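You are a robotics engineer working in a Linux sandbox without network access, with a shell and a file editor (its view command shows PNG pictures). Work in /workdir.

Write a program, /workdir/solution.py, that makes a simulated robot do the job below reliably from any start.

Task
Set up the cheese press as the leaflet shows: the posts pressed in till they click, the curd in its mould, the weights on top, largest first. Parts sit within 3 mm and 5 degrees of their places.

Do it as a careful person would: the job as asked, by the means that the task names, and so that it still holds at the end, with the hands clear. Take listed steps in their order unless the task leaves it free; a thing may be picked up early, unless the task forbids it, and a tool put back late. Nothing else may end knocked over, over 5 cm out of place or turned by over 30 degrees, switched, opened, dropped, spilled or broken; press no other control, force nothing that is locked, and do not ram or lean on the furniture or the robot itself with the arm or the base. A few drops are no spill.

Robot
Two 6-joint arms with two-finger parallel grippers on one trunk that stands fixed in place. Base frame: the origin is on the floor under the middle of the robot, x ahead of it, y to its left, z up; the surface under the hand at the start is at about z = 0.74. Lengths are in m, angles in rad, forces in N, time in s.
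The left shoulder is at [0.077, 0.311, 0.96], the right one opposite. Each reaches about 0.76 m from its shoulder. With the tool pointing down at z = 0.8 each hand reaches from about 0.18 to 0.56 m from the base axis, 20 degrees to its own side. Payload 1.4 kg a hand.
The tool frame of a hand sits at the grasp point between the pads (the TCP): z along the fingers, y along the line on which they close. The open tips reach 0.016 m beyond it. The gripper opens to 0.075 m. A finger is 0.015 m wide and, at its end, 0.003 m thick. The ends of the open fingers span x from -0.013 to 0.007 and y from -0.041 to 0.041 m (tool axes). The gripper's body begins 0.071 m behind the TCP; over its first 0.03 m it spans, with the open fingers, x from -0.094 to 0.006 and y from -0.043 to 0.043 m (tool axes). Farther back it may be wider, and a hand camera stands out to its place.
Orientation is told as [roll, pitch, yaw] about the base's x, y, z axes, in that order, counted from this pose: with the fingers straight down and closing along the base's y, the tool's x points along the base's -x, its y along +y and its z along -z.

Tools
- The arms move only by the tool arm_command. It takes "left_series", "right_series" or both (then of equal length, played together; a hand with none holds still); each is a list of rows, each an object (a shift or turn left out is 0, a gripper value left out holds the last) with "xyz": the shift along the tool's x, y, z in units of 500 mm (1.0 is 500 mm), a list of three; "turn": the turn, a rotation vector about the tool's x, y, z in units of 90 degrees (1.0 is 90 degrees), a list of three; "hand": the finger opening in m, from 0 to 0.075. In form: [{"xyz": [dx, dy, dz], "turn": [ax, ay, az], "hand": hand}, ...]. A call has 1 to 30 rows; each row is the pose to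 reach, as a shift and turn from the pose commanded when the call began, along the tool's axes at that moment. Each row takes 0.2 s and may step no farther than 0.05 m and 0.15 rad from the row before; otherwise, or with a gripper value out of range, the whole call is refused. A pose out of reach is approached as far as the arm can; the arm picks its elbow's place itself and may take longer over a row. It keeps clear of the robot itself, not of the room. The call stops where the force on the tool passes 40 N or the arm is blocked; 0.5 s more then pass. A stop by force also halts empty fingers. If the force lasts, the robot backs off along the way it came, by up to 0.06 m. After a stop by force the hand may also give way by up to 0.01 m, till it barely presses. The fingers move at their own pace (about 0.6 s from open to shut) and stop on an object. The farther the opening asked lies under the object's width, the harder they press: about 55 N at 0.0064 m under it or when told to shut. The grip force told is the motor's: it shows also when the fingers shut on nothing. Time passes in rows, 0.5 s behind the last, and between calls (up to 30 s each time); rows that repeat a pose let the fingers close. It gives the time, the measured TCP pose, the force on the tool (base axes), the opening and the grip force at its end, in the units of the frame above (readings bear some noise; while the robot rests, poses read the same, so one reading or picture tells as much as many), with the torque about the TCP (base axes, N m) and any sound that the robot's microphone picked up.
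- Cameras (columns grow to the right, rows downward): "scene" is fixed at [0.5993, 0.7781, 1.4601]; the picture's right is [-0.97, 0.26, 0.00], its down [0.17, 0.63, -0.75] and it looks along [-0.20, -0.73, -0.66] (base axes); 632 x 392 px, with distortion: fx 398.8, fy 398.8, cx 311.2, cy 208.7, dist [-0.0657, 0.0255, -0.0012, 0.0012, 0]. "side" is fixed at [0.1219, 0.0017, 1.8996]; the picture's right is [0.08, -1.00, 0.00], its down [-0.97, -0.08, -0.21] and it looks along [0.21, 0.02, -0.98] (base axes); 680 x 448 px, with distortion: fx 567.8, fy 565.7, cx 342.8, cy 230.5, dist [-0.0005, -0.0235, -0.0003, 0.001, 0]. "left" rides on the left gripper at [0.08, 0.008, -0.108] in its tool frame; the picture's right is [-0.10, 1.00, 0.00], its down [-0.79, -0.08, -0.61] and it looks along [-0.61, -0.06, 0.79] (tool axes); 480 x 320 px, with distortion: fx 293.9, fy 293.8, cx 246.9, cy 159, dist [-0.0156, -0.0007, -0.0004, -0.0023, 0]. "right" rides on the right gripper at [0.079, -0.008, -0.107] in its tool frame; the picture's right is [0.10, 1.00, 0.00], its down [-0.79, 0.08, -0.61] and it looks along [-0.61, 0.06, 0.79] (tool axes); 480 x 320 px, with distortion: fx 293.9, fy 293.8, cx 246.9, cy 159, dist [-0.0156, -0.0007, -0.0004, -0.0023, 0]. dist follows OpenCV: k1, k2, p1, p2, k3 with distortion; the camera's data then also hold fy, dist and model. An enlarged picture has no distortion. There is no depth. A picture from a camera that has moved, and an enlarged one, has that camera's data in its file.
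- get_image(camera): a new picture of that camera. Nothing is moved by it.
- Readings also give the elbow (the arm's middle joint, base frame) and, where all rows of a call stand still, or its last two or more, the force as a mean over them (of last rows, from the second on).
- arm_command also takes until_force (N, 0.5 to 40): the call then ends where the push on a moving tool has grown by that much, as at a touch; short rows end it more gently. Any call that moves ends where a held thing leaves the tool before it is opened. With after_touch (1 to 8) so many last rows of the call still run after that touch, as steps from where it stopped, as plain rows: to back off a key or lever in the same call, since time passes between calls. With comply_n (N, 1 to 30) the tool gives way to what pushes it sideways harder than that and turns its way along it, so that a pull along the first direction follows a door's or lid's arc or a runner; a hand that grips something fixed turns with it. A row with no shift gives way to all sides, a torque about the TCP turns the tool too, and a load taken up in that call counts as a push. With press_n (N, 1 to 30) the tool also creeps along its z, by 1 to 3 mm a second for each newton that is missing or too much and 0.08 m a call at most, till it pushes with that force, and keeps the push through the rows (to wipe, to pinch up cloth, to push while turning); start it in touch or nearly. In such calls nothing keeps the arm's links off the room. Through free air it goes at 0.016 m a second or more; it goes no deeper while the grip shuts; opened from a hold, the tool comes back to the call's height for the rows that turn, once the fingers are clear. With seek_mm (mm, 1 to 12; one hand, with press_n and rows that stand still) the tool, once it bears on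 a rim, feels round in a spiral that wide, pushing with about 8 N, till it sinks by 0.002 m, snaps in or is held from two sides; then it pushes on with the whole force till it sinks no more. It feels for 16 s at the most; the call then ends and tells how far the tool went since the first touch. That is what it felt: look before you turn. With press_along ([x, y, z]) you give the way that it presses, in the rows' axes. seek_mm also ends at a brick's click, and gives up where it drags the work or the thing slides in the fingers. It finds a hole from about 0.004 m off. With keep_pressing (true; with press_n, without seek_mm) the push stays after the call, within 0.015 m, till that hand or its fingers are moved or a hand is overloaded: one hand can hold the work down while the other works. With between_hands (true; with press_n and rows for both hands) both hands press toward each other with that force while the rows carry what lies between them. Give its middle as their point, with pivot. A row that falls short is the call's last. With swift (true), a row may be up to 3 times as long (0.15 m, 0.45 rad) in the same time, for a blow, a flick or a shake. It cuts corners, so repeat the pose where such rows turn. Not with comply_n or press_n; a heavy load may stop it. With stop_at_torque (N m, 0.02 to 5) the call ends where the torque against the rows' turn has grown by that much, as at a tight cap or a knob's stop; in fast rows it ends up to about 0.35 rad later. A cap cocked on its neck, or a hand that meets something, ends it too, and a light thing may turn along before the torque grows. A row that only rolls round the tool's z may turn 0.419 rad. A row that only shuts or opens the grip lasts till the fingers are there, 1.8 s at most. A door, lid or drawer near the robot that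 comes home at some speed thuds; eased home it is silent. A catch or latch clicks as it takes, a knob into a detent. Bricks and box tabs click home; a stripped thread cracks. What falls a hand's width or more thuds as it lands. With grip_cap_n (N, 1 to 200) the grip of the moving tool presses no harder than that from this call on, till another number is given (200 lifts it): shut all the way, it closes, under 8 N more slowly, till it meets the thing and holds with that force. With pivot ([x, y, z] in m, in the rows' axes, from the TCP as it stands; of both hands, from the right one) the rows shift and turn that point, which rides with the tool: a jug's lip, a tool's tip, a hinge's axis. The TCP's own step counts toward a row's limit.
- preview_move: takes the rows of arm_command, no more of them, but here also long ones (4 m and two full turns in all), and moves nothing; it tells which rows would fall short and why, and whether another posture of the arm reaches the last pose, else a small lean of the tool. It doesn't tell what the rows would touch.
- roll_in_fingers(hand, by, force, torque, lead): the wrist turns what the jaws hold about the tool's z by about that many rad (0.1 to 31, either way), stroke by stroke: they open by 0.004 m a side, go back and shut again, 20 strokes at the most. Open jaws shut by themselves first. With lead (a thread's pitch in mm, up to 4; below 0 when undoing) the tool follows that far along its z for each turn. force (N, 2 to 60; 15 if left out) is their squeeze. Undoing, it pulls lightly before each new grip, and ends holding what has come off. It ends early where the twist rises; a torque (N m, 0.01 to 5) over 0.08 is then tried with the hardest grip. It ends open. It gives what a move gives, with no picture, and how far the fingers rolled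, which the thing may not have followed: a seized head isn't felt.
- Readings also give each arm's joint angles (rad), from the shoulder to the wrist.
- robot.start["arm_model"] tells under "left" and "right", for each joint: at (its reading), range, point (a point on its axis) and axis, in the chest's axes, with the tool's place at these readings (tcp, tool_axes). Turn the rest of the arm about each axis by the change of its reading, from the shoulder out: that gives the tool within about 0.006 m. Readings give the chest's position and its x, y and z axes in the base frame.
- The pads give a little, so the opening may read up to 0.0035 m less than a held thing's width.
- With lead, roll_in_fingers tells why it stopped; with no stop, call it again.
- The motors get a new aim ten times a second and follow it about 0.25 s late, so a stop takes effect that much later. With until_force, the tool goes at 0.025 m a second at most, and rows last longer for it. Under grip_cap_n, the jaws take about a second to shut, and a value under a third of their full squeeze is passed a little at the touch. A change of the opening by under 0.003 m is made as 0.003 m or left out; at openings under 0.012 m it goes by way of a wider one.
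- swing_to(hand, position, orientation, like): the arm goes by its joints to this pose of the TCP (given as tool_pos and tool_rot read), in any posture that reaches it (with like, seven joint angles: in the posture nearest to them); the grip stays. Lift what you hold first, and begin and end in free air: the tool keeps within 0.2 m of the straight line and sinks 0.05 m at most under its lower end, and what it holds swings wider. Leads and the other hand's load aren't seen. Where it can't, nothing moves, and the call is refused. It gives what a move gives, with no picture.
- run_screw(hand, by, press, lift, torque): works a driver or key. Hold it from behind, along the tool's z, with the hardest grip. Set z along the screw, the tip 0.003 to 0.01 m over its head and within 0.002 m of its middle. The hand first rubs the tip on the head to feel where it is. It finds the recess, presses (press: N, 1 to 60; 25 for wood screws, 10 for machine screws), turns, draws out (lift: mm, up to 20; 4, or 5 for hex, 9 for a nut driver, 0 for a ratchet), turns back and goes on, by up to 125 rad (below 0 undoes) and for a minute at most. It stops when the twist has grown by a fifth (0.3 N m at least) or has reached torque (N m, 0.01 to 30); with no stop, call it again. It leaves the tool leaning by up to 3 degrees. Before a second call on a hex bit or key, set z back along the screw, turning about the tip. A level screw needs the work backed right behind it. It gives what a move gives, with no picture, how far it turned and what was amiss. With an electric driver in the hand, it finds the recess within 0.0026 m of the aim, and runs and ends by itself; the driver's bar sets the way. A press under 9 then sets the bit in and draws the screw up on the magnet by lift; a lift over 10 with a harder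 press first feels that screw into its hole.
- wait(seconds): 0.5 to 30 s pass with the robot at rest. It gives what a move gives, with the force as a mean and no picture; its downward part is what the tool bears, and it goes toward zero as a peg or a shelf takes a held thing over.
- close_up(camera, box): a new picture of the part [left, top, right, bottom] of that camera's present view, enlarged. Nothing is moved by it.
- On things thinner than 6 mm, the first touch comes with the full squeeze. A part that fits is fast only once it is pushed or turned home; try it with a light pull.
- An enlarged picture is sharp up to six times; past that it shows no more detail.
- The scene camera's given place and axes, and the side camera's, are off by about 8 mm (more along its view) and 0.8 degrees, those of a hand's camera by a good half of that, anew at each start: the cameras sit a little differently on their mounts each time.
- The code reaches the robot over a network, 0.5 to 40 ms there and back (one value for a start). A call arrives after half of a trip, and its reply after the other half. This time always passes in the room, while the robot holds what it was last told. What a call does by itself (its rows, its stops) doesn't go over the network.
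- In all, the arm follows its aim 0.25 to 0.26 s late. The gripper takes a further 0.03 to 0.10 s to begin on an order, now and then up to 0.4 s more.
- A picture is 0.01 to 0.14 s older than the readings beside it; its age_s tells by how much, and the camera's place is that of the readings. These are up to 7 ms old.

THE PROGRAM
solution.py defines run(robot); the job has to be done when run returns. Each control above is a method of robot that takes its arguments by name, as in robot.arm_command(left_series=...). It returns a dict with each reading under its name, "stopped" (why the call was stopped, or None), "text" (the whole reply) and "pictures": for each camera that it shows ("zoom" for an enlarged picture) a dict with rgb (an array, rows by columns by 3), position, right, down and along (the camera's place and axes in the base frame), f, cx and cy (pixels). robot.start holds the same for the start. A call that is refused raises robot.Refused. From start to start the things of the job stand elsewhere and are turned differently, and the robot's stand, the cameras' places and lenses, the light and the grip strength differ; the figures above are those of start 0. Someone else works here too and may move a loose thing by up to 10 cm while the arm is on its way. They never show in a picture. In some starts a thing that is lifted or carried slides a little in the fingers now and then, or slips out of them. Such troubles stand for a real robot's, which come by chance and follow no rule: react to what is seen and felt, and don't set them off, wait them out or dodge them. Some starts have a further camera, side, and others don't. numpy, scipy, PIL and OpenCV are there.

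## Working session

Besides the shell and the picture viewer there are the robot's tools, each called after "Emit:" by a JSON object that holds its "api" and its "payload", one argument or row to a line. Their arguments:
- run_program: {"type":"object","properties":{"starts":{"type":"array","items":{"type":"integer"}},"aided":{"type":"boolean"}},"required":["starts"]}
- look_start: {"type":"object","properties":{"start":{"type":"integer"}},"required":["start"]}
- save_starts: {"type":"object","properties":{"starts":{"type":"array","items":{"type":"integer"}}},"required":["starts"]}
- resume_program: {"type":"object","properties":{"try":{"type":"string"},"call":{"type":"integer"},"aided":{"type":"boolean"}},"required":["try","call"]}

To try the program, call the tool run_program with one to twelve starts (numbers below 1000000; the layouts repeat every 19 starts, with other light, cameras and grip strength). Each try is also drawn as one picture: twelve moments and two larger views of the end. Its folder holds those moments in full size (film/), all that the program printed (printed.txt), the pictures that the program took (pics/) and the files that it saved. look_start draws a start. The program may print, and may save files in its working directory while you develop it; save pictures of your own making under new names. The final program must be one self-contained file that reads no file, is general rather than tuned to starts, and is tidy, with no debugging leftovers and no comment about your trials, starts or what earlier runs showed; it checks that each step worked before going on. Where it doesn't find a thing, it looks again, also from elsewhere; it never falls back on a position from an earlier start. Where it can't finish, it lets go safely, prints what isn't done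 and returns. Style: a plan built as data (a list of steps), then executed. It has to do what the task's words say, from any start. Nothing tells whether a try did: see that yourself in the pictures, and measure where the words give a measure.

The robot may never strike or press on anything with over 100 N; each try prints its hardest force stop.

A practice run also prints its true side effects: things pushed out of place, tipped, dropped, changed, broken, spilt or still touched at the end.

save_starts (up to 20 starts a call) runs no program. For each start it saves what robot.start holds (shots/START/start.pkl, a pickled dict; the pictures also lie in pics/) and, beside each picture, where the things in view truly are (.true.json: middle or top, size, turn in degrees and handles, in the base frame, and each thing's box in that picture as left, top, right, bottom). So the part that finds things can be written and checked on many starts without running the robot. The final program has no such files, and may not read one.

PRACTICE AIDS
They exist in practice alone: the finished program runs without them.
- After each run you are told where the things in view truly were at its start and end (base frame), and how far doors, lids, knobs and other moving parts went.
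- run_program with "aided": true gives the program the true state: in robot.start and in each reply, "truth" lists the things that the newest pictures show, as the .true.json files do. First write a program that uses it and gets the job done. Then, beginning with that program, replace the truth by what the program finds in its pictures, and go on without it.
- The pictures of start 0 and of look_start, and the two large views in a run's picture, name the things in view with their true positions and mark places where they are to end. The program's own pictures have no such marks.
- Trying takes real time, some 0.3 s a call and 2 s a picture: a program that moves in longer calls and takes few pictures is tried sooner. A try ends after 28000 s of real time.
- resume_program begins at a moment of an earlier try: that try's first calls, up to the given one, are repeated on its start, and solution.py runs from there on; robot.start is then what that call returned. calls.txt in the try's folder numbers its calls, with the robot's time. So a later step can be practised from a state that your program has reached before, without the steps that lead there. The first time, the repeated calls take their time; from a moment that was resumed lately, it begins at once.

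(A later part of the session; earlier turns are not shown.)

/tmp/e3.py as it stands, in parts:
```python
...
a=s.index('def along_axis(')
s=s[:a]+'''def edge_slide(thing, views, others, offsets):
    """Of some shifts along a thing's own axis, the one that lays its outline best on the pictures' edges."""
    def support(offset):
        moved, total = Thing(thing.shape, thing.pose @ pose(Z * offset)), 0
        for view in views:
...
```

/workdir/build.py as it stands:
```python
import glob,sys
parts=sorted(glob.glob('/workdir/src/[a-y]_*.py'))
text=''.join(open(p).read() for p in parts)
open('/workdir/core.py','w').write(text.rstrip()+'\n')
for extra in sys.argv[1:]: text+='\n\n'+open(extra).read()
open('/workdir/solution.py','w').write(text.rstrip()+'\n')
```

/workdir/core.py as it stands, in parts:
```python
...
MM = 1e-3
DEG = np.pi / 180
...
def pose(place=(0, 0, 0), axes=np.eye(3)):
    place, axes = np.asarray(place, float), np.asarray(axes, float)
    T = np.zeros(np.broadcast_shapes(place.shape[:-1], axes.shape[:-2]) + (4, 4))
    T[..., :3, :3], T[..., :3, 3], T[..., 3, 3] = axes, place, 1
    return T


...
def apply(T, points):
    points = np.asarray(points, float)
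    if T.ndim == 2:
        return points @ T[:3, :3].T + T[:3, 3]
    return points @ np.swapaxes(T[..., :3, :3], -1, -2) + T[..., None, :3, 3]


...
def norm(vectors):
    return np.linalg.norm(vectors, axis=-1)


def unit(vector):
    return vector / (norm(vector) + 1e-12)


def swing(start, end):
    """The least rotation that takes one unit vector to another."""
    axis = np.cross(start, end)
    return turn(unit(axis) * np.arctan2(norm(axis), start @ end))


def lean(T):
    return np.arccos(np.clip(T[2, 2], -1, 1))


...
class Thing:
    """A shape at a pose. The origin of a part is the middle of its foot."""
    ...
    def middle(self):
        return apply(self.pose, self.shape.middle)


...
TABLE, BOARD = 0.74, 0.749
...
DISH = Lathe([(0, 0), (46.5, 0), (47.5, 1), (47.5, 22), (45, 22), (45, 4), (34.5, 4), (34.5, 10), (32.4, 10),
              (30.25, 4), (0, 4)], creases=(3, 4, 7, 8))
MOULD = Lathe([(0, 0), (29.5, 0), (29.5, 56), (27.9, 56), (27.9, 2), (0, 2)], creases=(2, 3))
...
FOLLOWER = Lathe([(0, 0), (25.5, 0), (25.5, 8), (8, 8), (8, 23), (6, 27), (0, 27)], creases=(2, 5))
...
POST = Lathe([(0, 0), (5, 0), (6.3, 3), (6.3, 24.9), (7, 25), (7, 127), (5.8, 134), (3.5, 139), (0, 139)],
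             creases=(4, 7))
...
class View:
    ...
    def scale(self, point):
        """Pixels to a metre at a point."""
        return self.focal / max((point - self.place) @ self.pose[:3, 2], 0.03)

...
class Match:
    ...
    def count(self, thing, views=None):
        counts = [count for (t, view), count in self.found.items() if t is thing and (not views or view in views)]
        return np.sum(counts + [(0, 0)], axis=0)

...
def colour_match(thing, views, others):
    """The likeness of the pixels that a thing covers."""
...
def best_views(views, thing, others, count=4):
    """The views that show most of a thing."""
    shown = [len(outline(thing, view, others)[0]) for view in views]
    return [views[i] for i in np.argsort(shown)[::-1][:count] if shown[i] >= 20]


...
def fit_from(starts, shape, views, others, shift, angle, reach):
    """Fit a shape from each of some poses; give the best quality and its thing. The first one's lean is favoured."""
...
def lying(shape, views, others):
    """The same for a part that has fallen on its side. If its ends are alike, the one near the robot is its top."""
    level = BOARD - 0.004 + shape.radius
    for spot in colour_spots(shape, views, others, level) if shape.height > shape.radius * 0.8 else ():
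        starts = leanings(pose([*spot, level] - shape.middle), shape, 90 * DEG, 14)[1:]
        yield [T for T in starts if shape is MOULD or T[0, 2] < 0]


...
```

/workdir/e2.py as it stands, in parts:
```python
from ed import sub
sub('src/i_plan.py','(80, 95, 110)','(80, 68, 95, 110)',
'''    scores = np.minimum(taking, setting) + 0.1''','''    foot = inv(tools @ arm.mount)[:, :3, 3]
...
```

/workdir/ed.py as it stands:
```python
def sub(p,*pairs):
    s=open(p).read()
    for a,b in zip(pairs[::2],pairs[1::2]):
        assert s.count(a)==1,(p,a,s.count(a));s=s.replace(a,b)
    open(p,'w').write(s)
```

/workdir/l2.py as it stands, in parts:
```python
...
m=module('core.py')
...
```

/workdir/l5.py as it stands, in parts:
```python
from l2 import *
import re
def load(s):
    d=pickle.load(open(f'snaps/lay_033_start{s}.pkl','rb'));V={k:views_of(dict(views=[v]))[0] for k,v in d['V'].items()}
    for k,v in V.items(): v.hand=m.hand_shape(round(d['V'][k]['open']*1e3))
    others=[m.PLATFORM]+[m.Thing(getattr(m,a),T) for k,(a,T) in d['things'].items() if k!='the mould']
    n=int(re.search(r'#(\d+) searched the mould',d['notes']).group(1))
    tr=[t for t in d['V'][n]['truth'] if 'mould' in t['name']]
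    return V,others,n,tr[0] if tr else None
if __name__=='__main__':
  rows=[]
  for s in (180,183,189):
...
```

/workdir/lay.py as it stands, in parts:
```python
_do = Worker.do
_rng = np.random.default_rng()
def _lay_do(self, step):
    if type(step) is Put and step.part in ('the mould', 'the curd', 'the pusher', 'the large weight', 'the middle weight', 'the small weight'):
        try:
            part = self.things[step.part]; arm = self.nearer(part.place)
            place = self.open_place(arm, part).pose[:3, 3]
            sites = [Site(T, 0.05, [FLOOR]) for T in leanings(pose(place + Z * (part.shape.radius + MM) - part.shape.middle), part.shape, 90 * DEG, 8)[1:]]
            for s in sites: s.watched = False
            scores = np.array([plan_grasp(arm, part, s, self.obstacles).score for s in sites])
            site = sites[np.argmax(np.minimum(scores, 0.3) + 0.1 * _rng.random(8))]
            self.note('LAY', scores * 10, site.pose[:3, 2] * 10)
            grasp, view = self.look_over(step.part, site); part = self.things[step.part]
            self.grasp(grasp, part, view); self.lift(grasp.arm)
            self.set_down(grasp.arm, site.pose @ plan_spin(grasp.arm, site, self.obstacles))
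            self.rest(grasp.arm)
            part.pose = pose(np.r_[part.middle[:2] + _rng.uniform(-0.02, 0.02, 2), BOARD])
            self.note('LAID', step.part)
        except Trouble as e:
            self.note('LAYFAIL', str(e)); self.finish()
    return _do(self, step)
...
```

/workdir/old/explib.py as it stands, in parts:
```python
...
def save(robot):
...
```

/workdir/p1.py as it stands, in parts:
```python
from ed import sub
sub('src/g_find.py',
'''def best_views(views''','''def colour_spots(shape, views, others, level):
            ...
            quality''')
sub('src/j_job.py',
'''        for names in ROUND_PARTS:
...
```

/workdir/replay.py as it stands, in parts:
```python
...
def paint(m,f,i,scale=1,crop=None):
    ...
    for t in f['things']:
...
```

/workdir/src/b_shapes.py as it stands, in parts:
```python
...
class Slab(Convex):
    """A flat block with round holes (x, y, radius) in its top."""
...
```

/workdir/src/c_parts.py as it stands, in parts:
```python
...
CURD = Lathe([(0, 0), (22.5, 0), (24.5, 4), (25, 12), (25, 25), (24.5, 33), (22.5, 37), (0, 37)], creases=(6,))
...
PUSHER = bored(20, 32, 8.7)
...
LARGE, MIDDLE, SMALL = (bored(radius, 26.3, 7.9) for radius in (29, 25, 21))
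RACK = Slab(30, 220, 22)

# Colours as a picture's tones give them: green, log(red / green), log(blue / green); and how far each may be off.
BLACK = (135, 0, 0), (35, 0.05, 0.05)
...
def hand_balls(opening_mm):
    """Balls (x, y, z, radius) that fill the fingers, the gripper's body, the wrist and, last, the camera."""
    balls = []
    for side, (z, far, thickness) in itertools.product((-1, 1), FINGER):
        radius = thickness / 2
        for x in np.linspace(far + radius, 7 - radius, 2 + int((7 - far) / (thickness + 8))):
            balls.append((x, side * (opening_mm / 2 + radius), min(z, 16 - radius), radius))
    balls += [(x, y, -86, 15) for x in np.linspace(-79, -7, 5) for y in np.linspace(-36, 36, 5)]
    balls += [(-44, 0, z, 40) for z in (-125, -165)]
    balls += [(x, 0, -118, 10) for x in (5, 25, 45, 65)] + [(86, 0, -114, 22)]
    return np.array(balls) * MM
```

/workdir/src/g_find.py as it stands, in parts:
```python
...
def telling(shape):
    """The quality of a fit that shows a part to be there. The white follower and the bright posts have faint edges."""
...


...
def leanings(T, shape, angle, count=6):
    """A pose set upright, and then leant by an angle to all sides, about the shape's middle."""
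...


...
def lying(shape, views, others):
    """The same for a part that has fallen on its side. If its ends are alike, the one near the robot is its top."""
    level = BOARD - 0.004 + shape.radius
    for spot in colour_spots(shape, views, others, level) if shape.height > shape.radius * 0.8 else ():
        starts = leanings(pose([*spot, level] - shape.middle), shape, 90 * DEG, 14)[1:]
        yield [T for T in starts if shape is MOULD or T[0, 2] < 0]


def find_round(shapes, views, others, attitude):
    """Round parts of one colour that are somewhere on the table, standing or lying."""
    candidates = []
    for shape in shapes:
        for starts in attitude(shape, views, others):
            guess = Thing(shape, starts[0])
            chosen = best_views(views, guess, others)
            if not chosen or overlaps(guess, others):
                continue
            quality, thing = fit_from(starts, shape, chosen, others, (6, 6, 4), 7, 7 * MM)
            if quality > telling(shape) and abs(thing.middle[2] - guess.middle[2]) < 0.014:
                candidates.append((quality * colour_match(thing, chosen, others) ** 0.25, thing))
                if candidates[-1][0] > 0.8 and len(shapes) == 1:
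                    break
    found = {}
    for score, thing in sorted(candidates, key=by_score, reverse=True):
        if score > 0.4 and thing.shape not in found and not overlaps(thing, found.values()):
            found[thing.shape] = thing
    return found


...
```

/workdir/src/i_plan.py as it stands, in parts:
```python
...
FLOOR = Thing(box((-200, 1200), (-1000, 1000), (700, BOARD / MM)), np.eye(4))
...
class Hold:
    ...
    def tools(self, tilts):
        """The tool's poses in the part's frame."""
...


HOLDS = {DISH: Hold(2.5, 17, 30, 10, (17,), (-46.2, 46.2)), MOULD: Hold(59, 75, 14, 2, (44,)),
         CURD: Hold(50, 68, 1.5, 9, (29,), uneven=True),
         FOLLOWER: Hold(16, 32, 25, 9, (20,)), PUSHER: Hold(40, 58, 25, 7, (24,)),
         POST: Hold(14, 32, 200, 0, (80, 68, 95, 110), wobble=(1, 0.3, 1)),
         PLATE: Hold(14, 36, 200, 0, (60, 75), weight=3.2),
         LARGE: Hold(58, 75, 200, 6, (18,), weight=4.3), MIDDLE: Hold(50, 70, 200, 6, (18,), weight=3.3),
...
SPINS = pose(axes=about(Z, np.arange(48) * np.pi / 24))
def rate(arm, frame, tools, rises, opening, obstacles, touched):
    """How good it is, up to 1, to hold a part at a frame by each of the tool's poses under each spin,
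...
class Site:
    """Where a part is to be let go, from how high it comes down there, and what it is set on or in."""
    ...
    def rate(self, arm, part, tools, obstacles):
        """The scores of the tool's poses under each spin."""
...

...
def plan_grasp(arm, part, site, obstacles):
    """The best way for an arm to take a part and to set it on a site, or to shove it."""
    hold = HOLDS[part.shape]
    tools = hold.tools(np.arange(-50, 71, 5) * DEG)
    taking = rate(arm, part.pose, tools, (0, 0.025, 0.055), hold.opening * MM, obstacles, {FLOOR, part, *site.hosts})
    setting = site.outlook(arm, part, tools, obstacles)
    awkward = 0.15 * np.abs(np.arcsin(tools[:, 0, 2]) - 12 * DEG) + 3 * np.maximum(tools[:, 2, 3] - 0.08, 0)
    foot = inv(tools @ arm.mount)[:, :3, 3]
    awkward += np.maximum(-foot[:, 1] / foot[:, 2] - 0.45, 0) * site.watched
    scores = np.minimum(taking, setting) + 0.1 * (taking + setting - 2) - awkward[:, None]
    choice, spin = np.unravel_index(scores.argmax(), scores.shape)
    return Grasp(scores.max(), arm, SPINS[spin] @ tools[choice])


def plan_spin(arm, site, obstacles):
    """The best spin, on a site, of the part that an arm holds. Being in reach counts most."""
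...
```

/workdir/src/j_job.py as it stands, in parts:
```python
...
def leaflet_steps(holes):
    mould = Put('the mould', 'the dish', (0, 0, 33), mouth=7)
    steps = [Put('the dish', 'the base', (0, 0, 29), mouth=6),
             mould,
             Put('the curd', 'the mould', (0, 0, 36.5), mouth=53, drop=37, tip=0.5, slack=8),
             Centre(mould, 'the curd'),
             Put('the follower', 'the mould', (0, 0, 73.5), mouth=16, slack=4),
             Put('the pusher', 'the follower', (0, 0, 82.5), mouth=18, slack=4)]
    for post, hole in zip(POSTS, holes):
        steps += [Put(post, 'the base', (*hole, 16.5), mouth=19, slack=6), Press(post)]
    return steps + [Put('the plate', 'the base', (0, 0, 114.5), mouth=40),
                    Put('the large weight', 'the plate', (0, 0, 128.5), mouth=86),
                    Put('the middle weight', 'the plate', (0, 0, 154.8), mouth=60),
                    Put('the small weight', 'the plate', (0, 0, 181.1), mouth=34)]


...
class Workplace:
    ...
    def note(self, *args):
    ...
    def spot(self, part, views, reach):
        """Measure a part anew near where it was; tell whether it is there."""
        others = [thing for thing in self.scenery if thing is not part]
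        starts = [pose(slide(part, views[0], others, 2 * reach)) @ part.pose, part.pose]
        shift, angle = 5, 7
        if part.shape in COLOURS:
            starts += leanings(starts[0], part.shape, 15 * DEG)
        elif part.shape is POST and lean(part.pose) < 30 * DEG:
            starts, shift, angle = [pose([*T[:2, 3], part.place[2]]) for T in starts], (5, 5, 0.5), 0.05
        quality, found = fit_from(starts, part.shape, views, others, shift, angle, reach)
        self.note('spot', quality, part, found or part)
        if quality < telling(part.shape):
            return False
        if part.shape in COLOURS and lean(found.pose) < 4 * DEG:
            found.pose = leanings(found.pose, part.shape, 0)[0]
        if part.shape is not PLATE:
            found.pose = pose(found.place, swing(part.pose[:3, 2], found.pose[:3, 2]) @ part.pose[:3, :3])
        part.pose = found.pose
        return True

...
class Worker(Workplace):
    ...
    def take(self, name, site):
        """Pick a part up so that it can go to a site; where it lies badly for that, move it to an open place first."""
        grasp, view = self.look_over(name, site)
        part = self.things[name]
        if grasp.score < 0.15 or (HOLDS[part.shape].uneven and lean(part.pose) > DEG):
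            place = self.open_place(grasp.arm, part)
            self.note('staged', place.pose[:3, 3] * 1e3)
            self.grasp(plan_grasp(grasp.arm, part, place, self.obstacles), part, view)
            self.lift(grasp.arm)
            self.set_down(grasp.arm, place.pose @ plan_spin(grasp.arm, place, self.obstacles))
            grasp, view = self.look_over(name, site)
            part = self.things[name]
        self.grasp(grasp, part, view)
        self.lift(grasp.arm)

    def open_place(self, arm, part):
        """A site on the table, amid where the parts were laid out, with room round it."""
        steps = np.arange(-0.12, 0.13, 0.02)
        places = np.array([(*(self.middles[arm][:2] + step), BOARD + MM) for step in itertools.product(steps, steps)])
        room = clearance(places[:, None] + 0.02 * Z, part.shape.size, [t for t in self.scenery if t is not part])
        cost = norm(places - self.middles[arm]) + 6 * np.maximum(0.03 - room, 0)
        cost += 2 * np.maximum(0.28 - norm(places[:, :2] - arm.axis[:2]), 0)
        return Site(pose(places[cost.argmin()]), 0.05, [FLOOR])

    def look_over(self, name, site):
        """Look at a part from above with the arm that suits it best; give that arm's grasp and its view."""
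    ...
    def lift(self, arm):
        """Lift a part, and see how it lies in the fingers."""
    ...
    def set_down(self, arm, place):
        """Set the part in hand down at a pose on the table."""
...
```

View /workdir/v/a.png

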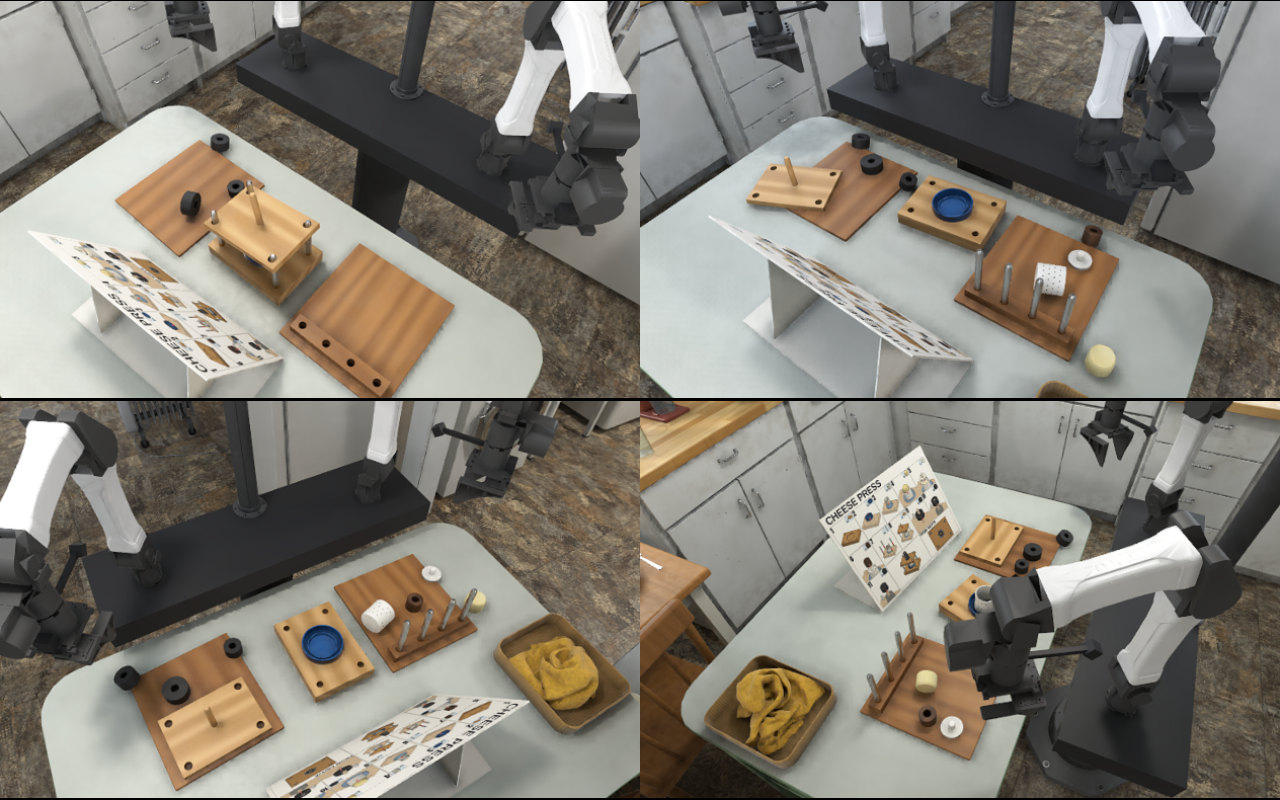

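```bash
cd /workdir && cat > l6.py <<'E'
from l5 import *
rows=[]
for s in (180,183,189):
    V,others,n,tr=load(s);vs=[V[k] for k in V if n-5<=k<=n];c=np.array(tr['centre']);print(s,c*1e3,tr['yaw'])
    best=None
    for starts in m.lying(m.MOULD,vs,others):
        g=m.Thing(m.MOULD,starts[0]);ch=m.best_views(vs,g,others)
        if not ch: continue
        R=[m.fit_from([T],m.MOULD,ch,others,(6,6,4),7,7*m.MM) for T in starts]
        q,t=max(R,key=lambda r:r[0])
        print('  ',g.middle*1e3,len(ch),np.array([r[0] for r in R])*100,t.middle*1e3,t.pose[:3,2]*10,'col %.2f'%m.colour_match(t,ch,others))
        if best is None or m.norm(t.middle-c)<m.norm(best.middle-c): best=t
    f=dict(views=vs,things=[best],others=others)
    rows.append(np.hstack([cv2.resize(paint(m,f,i,2,(c,int(vs[i].scale(c)*.12))),(300,300)) for i in range(3)]))
Image.fromarray(np.vstack(rows)).save('v/a.png')
E
OMP_NUM_THREADS=1 python l6.py
```

```text
180 [369. 354. 779.] 22.0
   [195. 330. 774.] 2 [39.  8. 64. 68. 70.  4. 38. 34.  5. 36. 55. 15. 10. 43.] [190. 329. 776.] [10. -0. -1.] col 0.91
   [503. 460. 774.] 2 [23. 23. 24. 39. 26. 28. 40. 22. 31. 26. 35. 19. 27. 47.] [502. 454. 775.] [ -2. -10.  -0.] col 0.83
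   [535.  22. 774.] 1 [11. 11. 15. 15.  7. 21. 15. 13. 16. 23. 15.  7.  7.  8.] [533.  23. 773.] [-9.  4.  0.] col 0.64
183 [360. 144. 779.] 21.0
   [193. 215. 774.] 2 [ 9. 11. 30. 64. 11. 12. 22. 11. 12. 13. 29.  4. 10. 23.] [187. 212. 777.] [ 9.  0. -4.] col 0.86
   [255. 357. 774.] 1 [29. 37. 19. 21. 19.  7. 16. 23. 23. 12. 12. 21. 22. 27.] [256. 359. 776.] [ 4. -9.  1.] col 0.94
   [420. 515. 774.] 1 [0. 0. 0. 0. 0. 0. 0. 0. 0. 0. 8. 0. 0. 6.] [421. 515. 775.] [-10.   0.  -0.] col 0.79
   [580. 305. 774.] 2 [24. 22. 24. 40. 22. 18. 18. 20. 21. 22. 35. 17. 25. 13.] [577. 303. 772.] [10. -0.  1.] col 0.89
189 [443. 369. 779.] 22.0
   [500. 165. 774.] 2 [19. 17. 13. 16. 12. 14. 21. 25. 20.  9. 18. 12. 13. 14.] [498. 173. 773.] [-2. 10.  2.] col 0.56
   [423. 157. 774.] 1 [12.  8. 15. 20. 16.  8. 13. 24. 12. 13. 14. 11.  9. 10.] [418. 157. 773.] [-2. 10. -1.] col 0.63
   [233. 617. 774.] 1 [33. 46. 44. 40. 58. 41. 38. 50. 41. 47. 53. 48. 45. 50.] [233. 620. 776.] [ 9.  4. -0.] col 0.39
   [598. 465. 774.] 3 [ 8. 13. 11. 11. 10.  9. 14.  7. 13. 15.  6. 11. 10.  7.] [604. 461. 777.] [-9.  4.  0.] col 0.62
```

```bash
cd /workdir && cat > p2.py <<'E'
from ed import sub
sub('src/g_find.py',
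'''    """The same for a part that has fallen on its side. If its ends are alike, the one near the robot is its top."""
    level = BOARD - 0.004 + shape.radius
    for spot in colour_spots(shape, views, others, level) if shape.height > shape.radius * 0.8 else ():
        starts = leanings(pose([*spot, level] - shape.middle), shape, 90 * DEG, 14)[1:]
        yield [T for T in starts if shape is MOULD or T[0, 2] < 0]
''','''    """The same for a part that has fallen on its side. If its ends are alike, the one near the robot is its top."""
    level, outside = BOARD - 0.004 + shape.radius, FOLLOWER if shape is MOULD else shape
    for spot in colour_spots(outside, views, others, level) if shape not in (DISH, FOLLOWER) else ():
        starts = leanings(pose([*spot, level] - shape.middle), shape, 90 * DEG, 16)[1:]
        yield [T for T in starts if shape is MOULD or T[0, 2] < 0]
''',
'''            if quality > telling(shape) and abs(thing.middle[2] - guess.middle[2]) < 0.014:''',
'''            least = 0.74 if attitude is lying else telling(shape)
            if quality > least and abs(thing.middle[2] - guess.middle[2]) < 0.014:''')
E
PYTHONPATH=. python p2.py && python build.py && OMP_NUM_THREADS=1 python l6.py
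```

```text
180 [369. 354. 779.] 22.0
   [385. 355. 774.] 3 [88. 58. 29. 34. 47. 43. 31. 28. 87. 87. 32. 33. 42. 39. 28. 27.] [371. 358. 778.] [ 4. -9. -0.] col 0.44
   [260. 380. 774.] 3 [26. 25. 20. 32. 30. 23. 24. 25. 24. 20. 20. 28. 21. 21. 32. 24.] [258. 387. 772.] [-5. -8.  0.] col 0.43
   [625.  32. 774.] 1 [17. 16. 30. 32. 21. 15. 26. 25. 26. 18. 26. 29. 20. 23. 32. 16.] [621.  33. 772.] [10. -2.  0.] col 0.48
183 [360. 144. 779.] 21.0
   [360. 142. 774.] 3 [92. 91. 43. 26. 44. 53. 34. 33. 92. 92. 36. 30. 46. 40. 40. 38.] [352. 149. 778.] [ 4. -9.  0.] col 0.43
189 [443. 369. 779.] 22.0
   [443. 357. 774.] 3 [68. 65. 33. 33. 48. 40. 17. 33. 86. 87. 33. 26. 64. 26. 25. 29.] [438. 371. 779.] [-4.  9.  0.] col 0.35
   [333. 340. 774.] 3 [20. 20. 23. 21. 22. 29. 16. 18. 29. 17. 15. 37. 27. 20. 17. 21.] [333. 340. 779.] [-10.   0.  -1.] col 0.31
```

View /workdir/v/a.png

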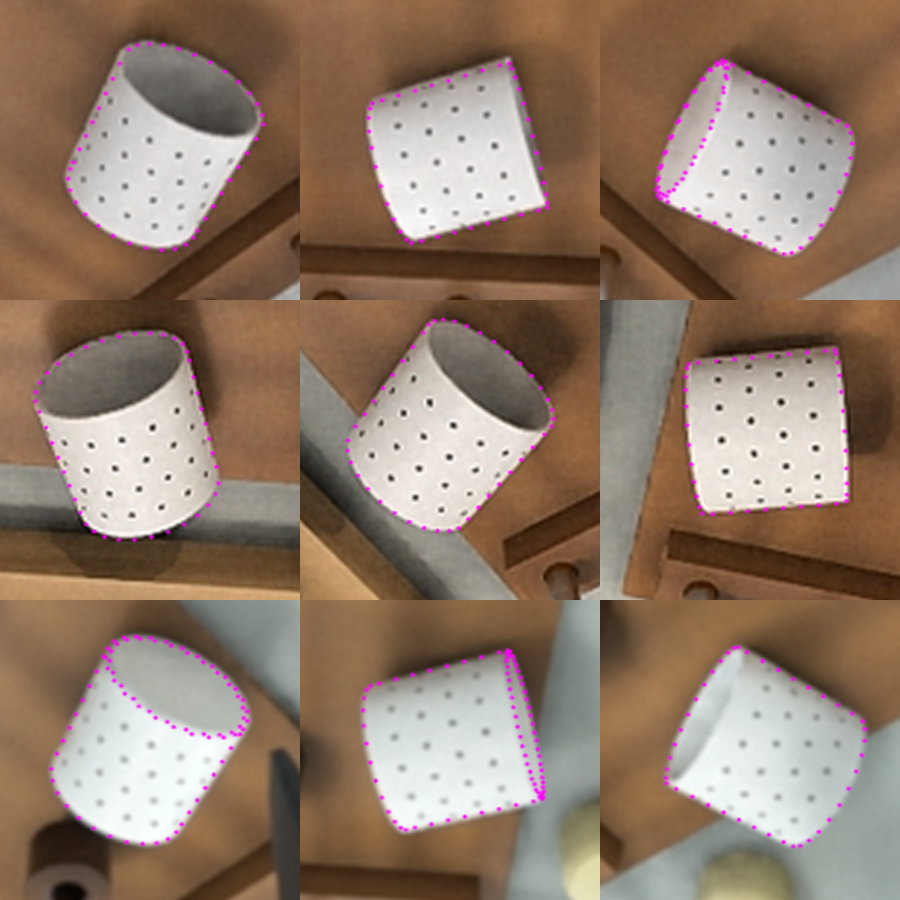

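```bash
cd /workdir && cat > p3.py <<'E'
from ed import sub
sub('src/g_find.py',
'''    """The same for a part that has fallen on its side. If its ends are alike, the one near the robot is its top."""
    level, outside = BOARD - 0.004 + shape.radius, FOLLOWER if shape is MOULD else shape
    for spot in colour_spots(outside, views, others, level) if shape not in (DISH, FOLLOWER) else ():
        starts = leanings(pose([*spot, level] - shape.middle), shape, 90 * DEG, 16)[1:]
        yield [T for T in starts if shape is MOULD or T[0, 2] < 0]
''','''    """The same for a part with two like ends that has fallen on its side. The end near the robot counts as its top."""
    level = BOARD - 0.004 + shape.radius
    for spot in colour_spots(shape, views, others, level) if shape in REVERSIBLE else ():
        yield [T for T in leanings(pose([*spot, level] - shape.middle), shape, 90 * DEG, 16)[1:] if T[0, 2] < 0]
''',
'''            least = 0.74 if attitude is lying else telling(shape)''','''            least = 0.72 if attitude is lying else telling(shape)''')
sub('src/c_parts.py',
'''RACK = Slab(30, 220, 22)
''','''RACK = Slab(30, 220, 22)
REVERSIBLE = CURD, PUSHER, LARGE, MIDDLE, SMALL
''',
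'''    balls += [(-44, 0, z, 40) for z in (-125, -165)]
''','''    balls += [(-88, y, z, 6) for y in (-39, 39) for z in (-76, -96)]
    balls += [(-44, 0, z, 40) for z in (-125, -165)]
''')
sub('src/i_plan.py',
'''    tools = hold.tools(np.arange(-50, 71, 5) * DEG)
    taking = rate(arm, part.pose, tools, (0, 0.025, 0.055), hold.opening * MM, obstacles, {FLOOR, part, *site.hosts})
''','''    tools = hold.tools((np.arange(-90, 91, 5) if part.fallen else np.arange(-50, 71, 5)) * DEG)
    taking = rate(arm, part.pose, tools, (0, 0.025, 0.055), hold.opening * MM, obstacles, {FLOOR, part, *site.hosts})
    sloping = np.abs((part.pose @ SPINS @ tools[:, None])[..., 2, 1])
    taking -= 3 * np.maximum(sloping - 0.2, 0)
''')
sub('src/j_job.py',
'''        grasp, view = self.look_over(name, site)
        part = self.things[name]
        if grasp.score < 0.15 or (HOLDS[part.shape].uneven and lean(part.pose) > DEG):
            place = self.open_place(grasp.arm, part)
            self.note('staged', place.pose[:3, 3] * 1e3)
            self.grasp(plan_grasp(grasp.arm, part, place, self.obstacles), part, view)
            self.lift(grasp.arm)
            self.set_down(grasp.arm, place.pose @ plan_spin(grasp.arm, place, self.obstacles))
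            grasp, view = self.look_over(name, site)
            part = self.things[name]
        self.grasp(grasp, part, view)
        self.lift(grasp.arm)

    def open_place(self, arm, part):
        """A site on the table, amid where the parts were laid out, with room round it."""''',
'''        for moved in itertools.count():
            grasp, view = self.look_over(name, site)
            arm, part = grasp.arm, self.things[name]
            awkward = grasp.score < 0.15 or (HOLDS[part.shape].uneven and lean(part.pose) > DEG)
            if not awkward or moved > part.fallen:
                break
            place = self.open_place(arm, part)
            self.note('staged', place.pose[:3, 3] * 1e3)
            self.grasp(plan_grasp(arm, part, place, self.obstacles), part, view)
            self.lift(arm)
            self.set_down(arm, place.pose @ plan_spin(arm, place, self.obstacles))
        self.grasp(grasp, part, view)
        self.lift(arm)

    def open_place(self, arm, part):
        """A site on the table, amid where the parts were laid out, with room round it. A fallen part that cannot be
        set upright at once is laid there with its top toward the arm."""''',
'''        return Site(pose(places[cost.argmin()]), 0.05, [FLOOR])
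''','''        place = places[cost.argmin()]
        site = Site(pose(place), 0.05, [FLOOR])
        if part.fallen and plan_grasp(arm, part, site, self.obstacles).score < 0.3:
            site.pose = pose(place + Z * part.shape.radius, swing(Z, unit((arm.axis - place) * [1, 1, 0])))
        return site
''')
E
PYTHONPATH=. python p3.py; grep -n "class Thing" -A24 src/b_shapes.py
```

```text
180:class Thing:
181-    """A shape at a pose. The origin of a part is the middle of its foot."""
182-    shape: object
183-    pose: np.ndarray
184-
185-    @property
186-    def place(self):
187-        return self.pose[:3, 3]
188-
189-    @property
190-    def middle(self):
191-        return apply(self.pose, self.shape.middle)
192-
193-
```

```bash
cd /workdir && cat > p4.py <<'E'
from ed import sub
sub('src/b_shapes.py',
'''        return apply(self.pose, self.shape.middle)
''','''        return apply(self.pose, self.shape.middle)

    @property
    def fallen(self):
        return lean(self.pose) > 45 * DEG
''')
sub('src/j_job.py','moved > part.fallen:','moved >= (2 if part.fallen else 1):',
'''        elif part.shape is POST and lean(part.pose) < 30 * DEG:''','''        elif part.shape is POST:''')
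sub('lay.py',"('the mould', 'the curd'","('the curd'", "_rng = np.random.default_rng()","_rng = np.random.default_rng(5)",
"np.minimum(scores, 0.3) + 0.1 * _rng.random(8)","np.minimum(scores, 0.45) + 0.1 * _rng.random(8)")
E
PYTHONPATH=. python p4.py && python build.py && (OMP_NUM_THREADS=1 timeout 550 python fake.py 'range(19)' 2>&1 | tail -25 | cut -c1-200); python build.py devlog.py lay.py
```

```text
Traceback (most recent call last):
  File "/workdir/fake.py", line 2, in <module>
    from tplan import *
  File "/workdir/tplan.py", line 2, in <module>
    import lay,time,sys,multiprocessing as mp
  File "/workdir/lay.py", line 1, in <module>
    _do = Worker.do
          ^^^^^^
NameError: name 'Worker' is not defined
```

```bash
cd /workdir && ls shots/3/pics | head -12; head -c 500 shots/3/pics/000_scene.true.json; cat > lay.py <<'E'
import json,glob
def things(s):
    out={}
    for f in sorted(glob.glob(f'/workdir/shots/{s}/pics/*.true.json')):
        d=json.load(open(f));d=d if isinstance(d,list) else next(v for v in d.values() if isinstance(v,list))
        for t in d:
            if 'centre' in t: out[t['name'],tuple(t['centre'])]={'tilt':0,'yaw':0,**t}
    return list(out.values())
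E
python -c "
import lay
print([len(lay.things(s)) for s in range(19)])"; (OMP_NUM_THREADS=1 timeout 560 python fake.py 'range(19)' 2>&1 | tail -25 | cut -c1-230)
```

```text
000_left.json
000_left.png
000_left.true.json
000_right.json
000_right.png
000_right.true.json
000_scene.json
000_scene.png
000_scene.true.json
000_side.json
000_side.png
000_side.true.json
{"time_s": 0.0, "things": [{"name": "cheese press base", "centre": [0.359, -0.107, 0.757], "size": [0.21, 0.15, 0.035], "yaw": -119.0, "tilt": 0, "foot_top_z": [0.74, 0.775], "box": [232, 196, 332, 266]}, {"name": "whey dish", "centre": [0.325, 0.115, 0.76], "size": [0.095, 0.095, 0.022], "yaw": -90.0, "tilt": 0, "foot_top_z": [0.749, 0.771], "box": [343, 169, 383, 205]}, {"name": "cheese mould", "centre": [0.43, 0.097, 0.777], "size": [0.059, 0.059, 0.056], "yaw": -90.0, "tilt": 0, "foot_top_z"[16, 16, 16, 16, 16, 16, 16, 16, 16, 16, 16, 16, 16, 16, 16, 16, 16, 16, 16]
0 ['Pr0.9/10', 'Pl0.9/20', 'post 3 noway', 'Pr1.0/10', 'Pl0.9/10'] calls 403 t 33
1 ['Pr0.9/10', 'Pl0.9/10', 'Pl0.7/-5', 'Pl0.9/5', 'the middle weight noway', 'the small weight noway'] calls 401 t 37
2 ['Pr0.9/25', 'Pr0.9/10', 'Pl0.9/15', 'Pl0.9/10'] calls 414 t 27
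3 ['the curd staged [420. 280. 750.]', 'Pr1.0/10', 'Pr0.9/15', 'post 3 noway', 'Pr0.9/10'] calls 462 t 33
4 ['Pr0.9/10', 'Pl0.9/10'] calls 402 t 35
5 ['Pr0.9/20', 'Pl0.9/25', 'Pr0.9/10', 'Pl0.9/10'] calls 403 t 27
6 ['the curd staged [400. 280. 750.]', 'Pr0.8/40', 'Pl0.8/35', 'Pr0.9/20', 'Pl0.9/15', 'the middle weight g0.3'] calls 454 t 23
7 ['Pr0.9/20', 'Pr0.9/10', 'Pl0.9/20', 'Pl0.9/10'] calls 399 t 32
8 ['the curd staged [400. 280. 750.]', 'Pr0.9/15', 'Pr0.9/10', 'Pl0.9/15', 'Pl0.9/10'] calls 447 t 31
9 ['Pl0.9/10', 'Pr0.9/10', 'Pl1.0/10'] calls 402 t 36
10 ['Pr0.9/25', 'Pl0.9/30', 'Pl0.9/10'] calls 398 t 29
11 ['Pr0.9/30', 'Pr0.9/10', 'Pl0.9/20', 'Pl0.9/10', 'the middle weight g0.5'] calls 410 t 29
12 ['Pr0.9/15', 'Pl0.9/20', 'Pr1.0/10', 'Pl0.9/10'] calls 400 t 36
13 ['Pr0.9/20', 'Pr0.9/10', 'Pl0.9/20', 'Pl0.9/10'] calls 401 t 32
14 ['Pr0.9/10', 'Pr0.9/15', 'Pr0.9/5', 'Pl0.9/10'] calls 405 t 40
15 ['Pl0.9/25', 'Pl0.9/10', 'the middle weight staged [ 400. -280.  750.]'] calls 413 t 30
16 ['the curd staged [380. 300. 750.]', 'the pusher noway', 'Pl0.9/10', 'Pl1.0/10', 'Pl0.9/-0', 'the large weight noway', 'the small weight noway'] calls 449 t 38
17 ['Pr0.9/10', 'Pr0.9/15', 'post 3 noway', 'Pr1.0/10'] calls 401 t 33
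18 ['Pr0.9/30', 'Pr0.9/10', 'Pl0.9/25', 'Pl0.9/10', 'the large weight g0.3'] calls 399 t 29
```

```bash
cd /workdir && python build.py devlog.py onside.py && python -c "import solution"; rm -f p[1-4].py
```

```text
(no output)
```

Emit:
{"api": "run_program", "payload": {
  "starts": [158,180,183,186,189],
  "aided": true
}}

```text
start 158: the program ran to its end; ended at 1823 s after 1247 calls; force stops 0; side effects: none; picture: runs/034_start158/film.png
truly, at the start (base frame, m): cheese press base middle [0.525, 0.01, 0.757], turned -90.0 degrees; whey dish middle [0.374, 0.139, 0.758], turned 160.0 degrees; cheese mould middle [0.53, 0.197, 0.777], turned -90.0 degrees; round of curd middle [0.53, 0.422, 0.764], turned -112.0 degrees; follower middle [0.453, 0.378, 0.762], turned -179.0 degrees; pusher block middle [0.518, 0.269, 0.765], turned 150.0 degrees; pressing plate middle [0.574, -0.262, 0.799], turned -91.0 degrees; large press weight middle [0.437, -0.256, 0.762], turned -91.0 degrees; middle press weight middle [0.348, -0.322, 0.758], turned -140.0 degrees; small press weight middle [0.439, -0.167, 0.762], turned -91.0 degrees; press post middle [0.61, 0.37, 0.818], turned -90.0 degrees; press post middle [0.61, 0.31, 0.818], turned -90.0 degrees; press post middle [0.61, 0.25, 0.818], turned -90.0 degrees; press post middle [0.61, 0.19, 0.818], turned -90.0 degrees; right cheese board middle [0.512, -0.261, 0.744], turned -91.0 degrees; left cheese board middle [0.505, 0.28, 0.755], turned -90.0 degrees
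truly, at the end (base frame, m): cheese press base middle [0.525, 0.01, 0.757], turned -90.0 degrees; whey dish middle [0.525, 0.011, 0.78], turned -180.0 degrees; cheese mould middle [0.526, 0.011, 0.801], turned -104.0 degrees; round of curd middle [0.525, 0.01, 0.795], turned 88.0 degrees; follower middle [0.526, 0.01, 0.827], turned 144.0 degrees; pusher block middle [0.527, 0.009, 0.838], turned 135.0 degrees; pressing plate middle [0.526, 0.011, 0.904], turned -90.0 degrees; large press weight middle [0.526, 0.011, 0.881], turned -34.0 degrees; middle press weight middle [0.525, 0.011, 0.908], turned 119.0 degrees; small press weight middle [0.527, 0.011, 0.934], turned -76.0 degrees; press post middle [0.473, 0.092, 0.825], turned -127.0 degrees; press post middle [0.473, -0.072, 0.825], turned -133.0 degrees; press post middle [0.577, 0.092, 0.825], turned -103.0 degrees; press post middle [0.577, -0.072, 0.825], turned -105.0 degrees; left cheese board middle [0.504, 0.28, 0.755], turned -90.0 degrees; right cheese board middle [0.512, -0.261, 0.744], turned -91.0 degrees
Trying to put the mould in its place: it is not where it was.
Trying to put the plate in its place: it slipped out of the right hand.
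Trying to put the large weight in its place: it slipped out of the right hand.
calls 1247 real 2247 cpu 202

start 180: the program ran to its end; ended at 835 s after 540 calls; force stops 0; side effects: none; picture: runs/034_start180/film.png
truly, at the start (base frame, m): cheese press base middle [0.298, 0.077, 0.757], turned -84.0 degrees; whey dish middle [0.239, 0.26, 0.76], turned -12.0 degrees; cheese mould middle [0.383, 0.344, 0.777], turned -123.0 degrees; round of curd middle [0.471, 0.503, 0.758], turned -109.0 degrees; follower middle [0.27, 0.383, 0.762], turned 27.0 degrees; pusher block middle [0.196, 0.381, 0.761], turned -104.0 degrees; pressing plate middle [0.433, -0.307, 0.799], turned 114.0 degrees; large press weight middle [0.268, -0.194, 0.762], turned 146.0 degrees; middle press weight middle [0.205, -0.288, 0.76], turned 117.0 degrees; small press weight middle [0.27, -0.075, 0.759], turned 95.0 degrees; press post middle [0.46, 0.42, 0.818], turned -90.0 degrees; press post middle [0.46, 0.36, 0.818], turned -90.0 degrees; press post middle [0.46, 0.3, 0.818], turned -90.0 degrees; press post middle [0.46, 0.24, 0.818], turned -90.0 degrees; right cheese board middle [0.355, -0.21, 0.744], turned -90.0 degrees; left cheese board middle [0.355, 0.33, 0.755], turned -90.0 degrees
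truly, at the end (base frame, m): cheese press base middle [0.298, 0.077, 0.757], turned -84.0 degrees; whey dish middle [0.297, 0.077, 0.78], turned -28.0 degrees; cheese mould middle [0.298, 0.077, 0.801], turned -164.0 degrees; round of curd middle [0.299, 0.076, 0.795], turned -173.0 degrees; follower middle [0.297, 0.076, 0.827], turned -64.0 degrees; pusher block middle [0.389, 0.353, 0.768], turned -158.0 degrees; pressing plate middle [0.433, -0.307, 0.799], turned 114.0 degrees; large press weight middle [0.268, -0.194, 0.762], turned 146.0 degrees; middle press weight middle [0.205, -0.288, 0.76], turned 117.0 degrees; small press weight middle [0.27, -0.075, 0.759], turned 95.0 degrees; press post middle [0.46, 0.42, 0.818], turned -90.0 degrees; press post middle [0.46, 0.36, 0.818], turned -90.0 degrees; press post middle [0.46, 0.3, 0.818], turned -90.0 degrees; press post middle [0.46, 0.24, 0.818], turned -90.0 degrees; left cheese board middle [0.355, 0.33, 0.755], turned -90.0 degrees; right cheese board middle [0.355, -0.21, 0.744], turned -90.0 degrees
Stopped: the pusher is not to be found. Not done: put the pusher in its place; put post 1 in its place; press post 1 in till it clicks; put post 2 in its place; press post 2 in till it clicks; put post 3 in its place; press post 3 in till it clicks; put post 4 in its place; press post 4 in till it clicks; put the plate in its place; put the large weight in its place; put the middle weight in its place; put the small weight in its place
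calls 540 real 938 cpu 148

start 183: the program ran to its end; ended at 1462 s after 986 calls; force stops 0; side effects: none; picture: runs/034_start183/film.png
truly, at the start (base frame, m): cheese press base middle [0.37, -0.011, 0.757], turned 0.0 degrees; whey dish middle [0.221, 0.181, 0.76], turned -180.0 degrees; cheese mould middle [0.38, 0.147, 0.777], turned -90.0 degrees; round of curd middle [0.433, 0.394, 0.758], turned -171.0 degrees; follower middle [0.303, 0.353, 0.762], turned -26.0 degrees; pusher block middle [0.364, 0.251, 0.765], turned -137.0 degrees; pressing plate middle [0.423, -0.3, 0.799], turned -86.0 degrees; large press weight middle [0.311, -0.346, 0.762], turned 100.0 degrees; middle press weight middle [0.228, -0.435, 0.76], turned -32.0 degrees; small press weight middle [0.271, -0.193, 0.762], turned 16.0 degrees; press post middle [0.46, 0.32, 0.818], turned -90.0 degrees; press post middle [0.46, 0.26, 0.818], turned -90.0 degrees; press post middle [0.46, 0.2, 0.818], turned -90.0 degrees; press post middle [0.46, 0.14, 0.818], turned -90.0 degrees; right cheese board middle [0.361, -0.304, 0.744], turned -86.0 degrees; left cheese board middle [0.355, 0.23, 0.755], turned -90.0 degrees
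truly, at the end (base frame, m): cheese press base middle [0.37, -0.011, 0.757], turned 0.0 degrees; whey dish middle [0.371, -0.011, 0.78], turned -178.0 degrees; cheese mould middle [0.371, -0.01, 0.801], turned -106.0 degrees; round of curd middle [0.371, -0.011, 0.795], turned 131.0 degrees; follower middle [0.371, -0.01, 0.827], turned -109.0 degrees; pusher block middle [0.371, -0.009, 0.838], turned 166.0 degrees; pressing plate middle [0.37, -0.01, 0.904], turned 0.0 degrees; large press weight middle [0.37, -0.011, 0.881], turned -171.0 degrees; middle press weight middle [0.37, -0.01, 0.908], turned -162.0 degrees; small press weight middle [0.371, -0.01, 0.934], turned 169.0 degrees; press post middle [0.289, 0.042, 0.825], turned -142.0 degrees; press post middle [0.288, -0.062, 0.825], turned -143.0 degrees; press post middle [0.453, 0.041, 0.825], turned -113.0 degrees; press post middle [0.452, -0.063, 0.825], turned -121.0 degrees; right cheese board middle [0.361, -0.304, 0.744], turned -86.0 degrees; left cheese board middle [0.355, 0.23, 0.755], turned -90.0 degrees
Trying to put the middle weight in its place: it is not where it was.
calls 986 real 1843 cpu 198

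start 186: the program ran to its end; ended at 1459 s after 984 calls; force stops 0; side effects: none; picture: runs/034_start186/film.png
truly, at the start (base frame, m): cheese press base middle [0.433, 0.111, 0.757], turned 164.0 degrees; whey dish middle [0.326, 0.316, 0.76], turned 61.0 degrees; cheese mould middle [0.486, 0.347, 0.777], turned 64.0 degrees; round of curd middle [0.566, 0.557, 0.758], turned 176.0 degrees; follower middle [0.38, 0.455, 0.762], turned -90.0 degrees; pusher block middle [0.439, 0.457, 0.765], turned 2.0 degrees; pressing plate middle [0.518, -0.173, 0.799], turned -93.0 degrees; large press weight middle [0.381, -0.163, 0.762], turned -93.0 degrees; middle press weight middle [0.305, -0.271, 0.761], turned 39.0 degrees; small press weight middle [0.393, -0.088, 0.762], turned -5.0 degrees; press post middle [0.56, 0.47, 0.818], turned -90.0 degrees; press post middle [0.56, 0.41, 0.818], turned -90.0 degrees; press post middle [0.56, 0.35, 0.818], turned -90.0 degrees; press post middle [0.56, 0.29, 0.818], turned -90.0 degrees; right cheese board middle [0.456, -0.17, 0.744], turned -93.0 degrees; left cheese board middle [0.455, 0.38, 0.755], turned -90.0 degrees
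truly, at the end (base frame, m): cheese press base middle [0.433, 0.111, 0.757], turned 164.0 degrees; whey dish middle [0.433, 0.111, 0.78], turned 31.0 degrees; cheese mould middle [0.433, 0.11, 0.801], turned 28.0 degrees; round of curd middle [0.434, 0.11, 0.795], turned -154.0 degrees; follower middle [0.434, 0.111, 0.827], turned -145.0 degrees; pusher block middle [0.435, 0.11, 0.838], turned -46.0 degrees; pressing plate middle [0.433, 0.111, 0.904], turned -17.0 degrees; large press weight middle [0.433, 0.11, 0.881], turned 129.0 degrees; middle press weight middle [0.434, 0.111, 0.908], turned -162.0 degrees; small press weight middle [0.433, 0.111, 0.934], turned -12.0 degrees; press post middle [0.369, 0.184, 0.825], turned -128.0 degrees; press post middle [0.34, 0.085, 0.825], turned -144.0 degrees; press post middle [0.526, 0.138, 0.825], turned -114.0 degrees; press post middle [0.497, 0.038, 0.825], turned -120.0 degrees; left cheese board middle [0.455, 0.38, 0.755], turned -90.0 degrees; right cheese board middle [0.456, -0.17, 0.744], turned -93.0 degrees
Trying to put the large weight in its place: it is not where it was.
calls 984 real 1790 cpu 189

start 189: the program ran to its end; ended at 778 s after 503 calls; force stops 0; side effects: none; picture: runs/034_start189/film.png
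truly, at the start (base frame, m): cheese press base middle [0.465, 0.008, 0.757], turned -82.0 degrees; whey dish middle [0.375, 0.215, 0.76], turned -90.0 degrees; cheese mould middle [0.488, 0.198, 0.777], turned 83.0 degrees; round of curd middle [0.516, 0.45, 0.758], turned 71.0 degrees; follower middle [0.344, 0.344, 0.762], turned -122.0 degrees; pusher block middle [0.48, 0.285, 0.765], turned -90.0 degrees; pressing plate middle [0.584, -0.323, 0.799], turned 15.0 degrees; large press weight middle [0.305, -0.269, 0.76], turned -3.0 degrees; middle press weight middle [0.364, -0.375, 0.762], turned 121.0 degrees; small press weight middle [0.375, -0.166, 0.762], turned -87.0 degrees; press post middle [0.56, 0.37, 0.818], turned -90.0 degrees; press post middle [0.56, 0.31, 0.818], turned -90.0 degrees; press post middle [0.56, 0.25, 0.818], turned -90.0 degrees; press post middle [0.56, 0.19, 0.818], turned -90.0 degrees; right cheese board middle [0.455, -0.255, 0.744], turned -87.0 degrees; left cheese board middle [0.455, 0.28, 0.755], turned -90.0 degrees
truly, at the end (base frame, m): cheese press base middle [0.465, 0.008, 0.757], turned -82.0 degrees; whey dish middle [0.465, 0.008, 0.78], turned -157.0 degrees; cheese mould middle [0.466, 0.008, 0.801], turned 38.0 degrees; round of curd middle [0.464, 0.008, 0.795], turned 2.0 degrees; follower middle [0.465, 0.007, 0.827], turned -173.0 degrees; pusher block middle [0.478, 0.289, 0.768], turned 22.0 degrees; pressing plate middle [0.584, -0.323, 0.799], turned 15.0 degrees; large press weight middle [0.305, -0.269, 0.76], turned -3.0 degrees; middle press weight middle [0.364, -0.375, 0.762], turned 121.0 degrees; small press weight middle [0.375, -0.166, 0.762], turned -87.0 degrees; press post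 middle [0.56, 0.37, 0.818], turned -90.0 degrees; press post middle [0.56, 0.31, 0.818], turned -90.0 degrees; press post middle [0.56, 0.25, 0.818], turned -90.0 degrees; press post middle [0.56, 0.19, 0.818], turned -90.0 degrees; left cheese board middle [0.455, 0.28, 0.755], turned -90.0 degrees; right cheese board middle [0.455, -0.255, 0.744], turned -87.0 degrees
Stopped: the pusher is not to be found. Not done: put the pusher in its place; put post 1 in its place; press post 1 in till it clicks; put post 2 in its place; press post 2 in till it clicks; put post 3 in its place; press post 3 in till it clicks; put post 4 in its place; press post 4 in till it clicks; put the plate in its place; put the large weight in its place; put the middle weight in its place; put the small weight in its place
calls 503 real 878 cpu 136
```

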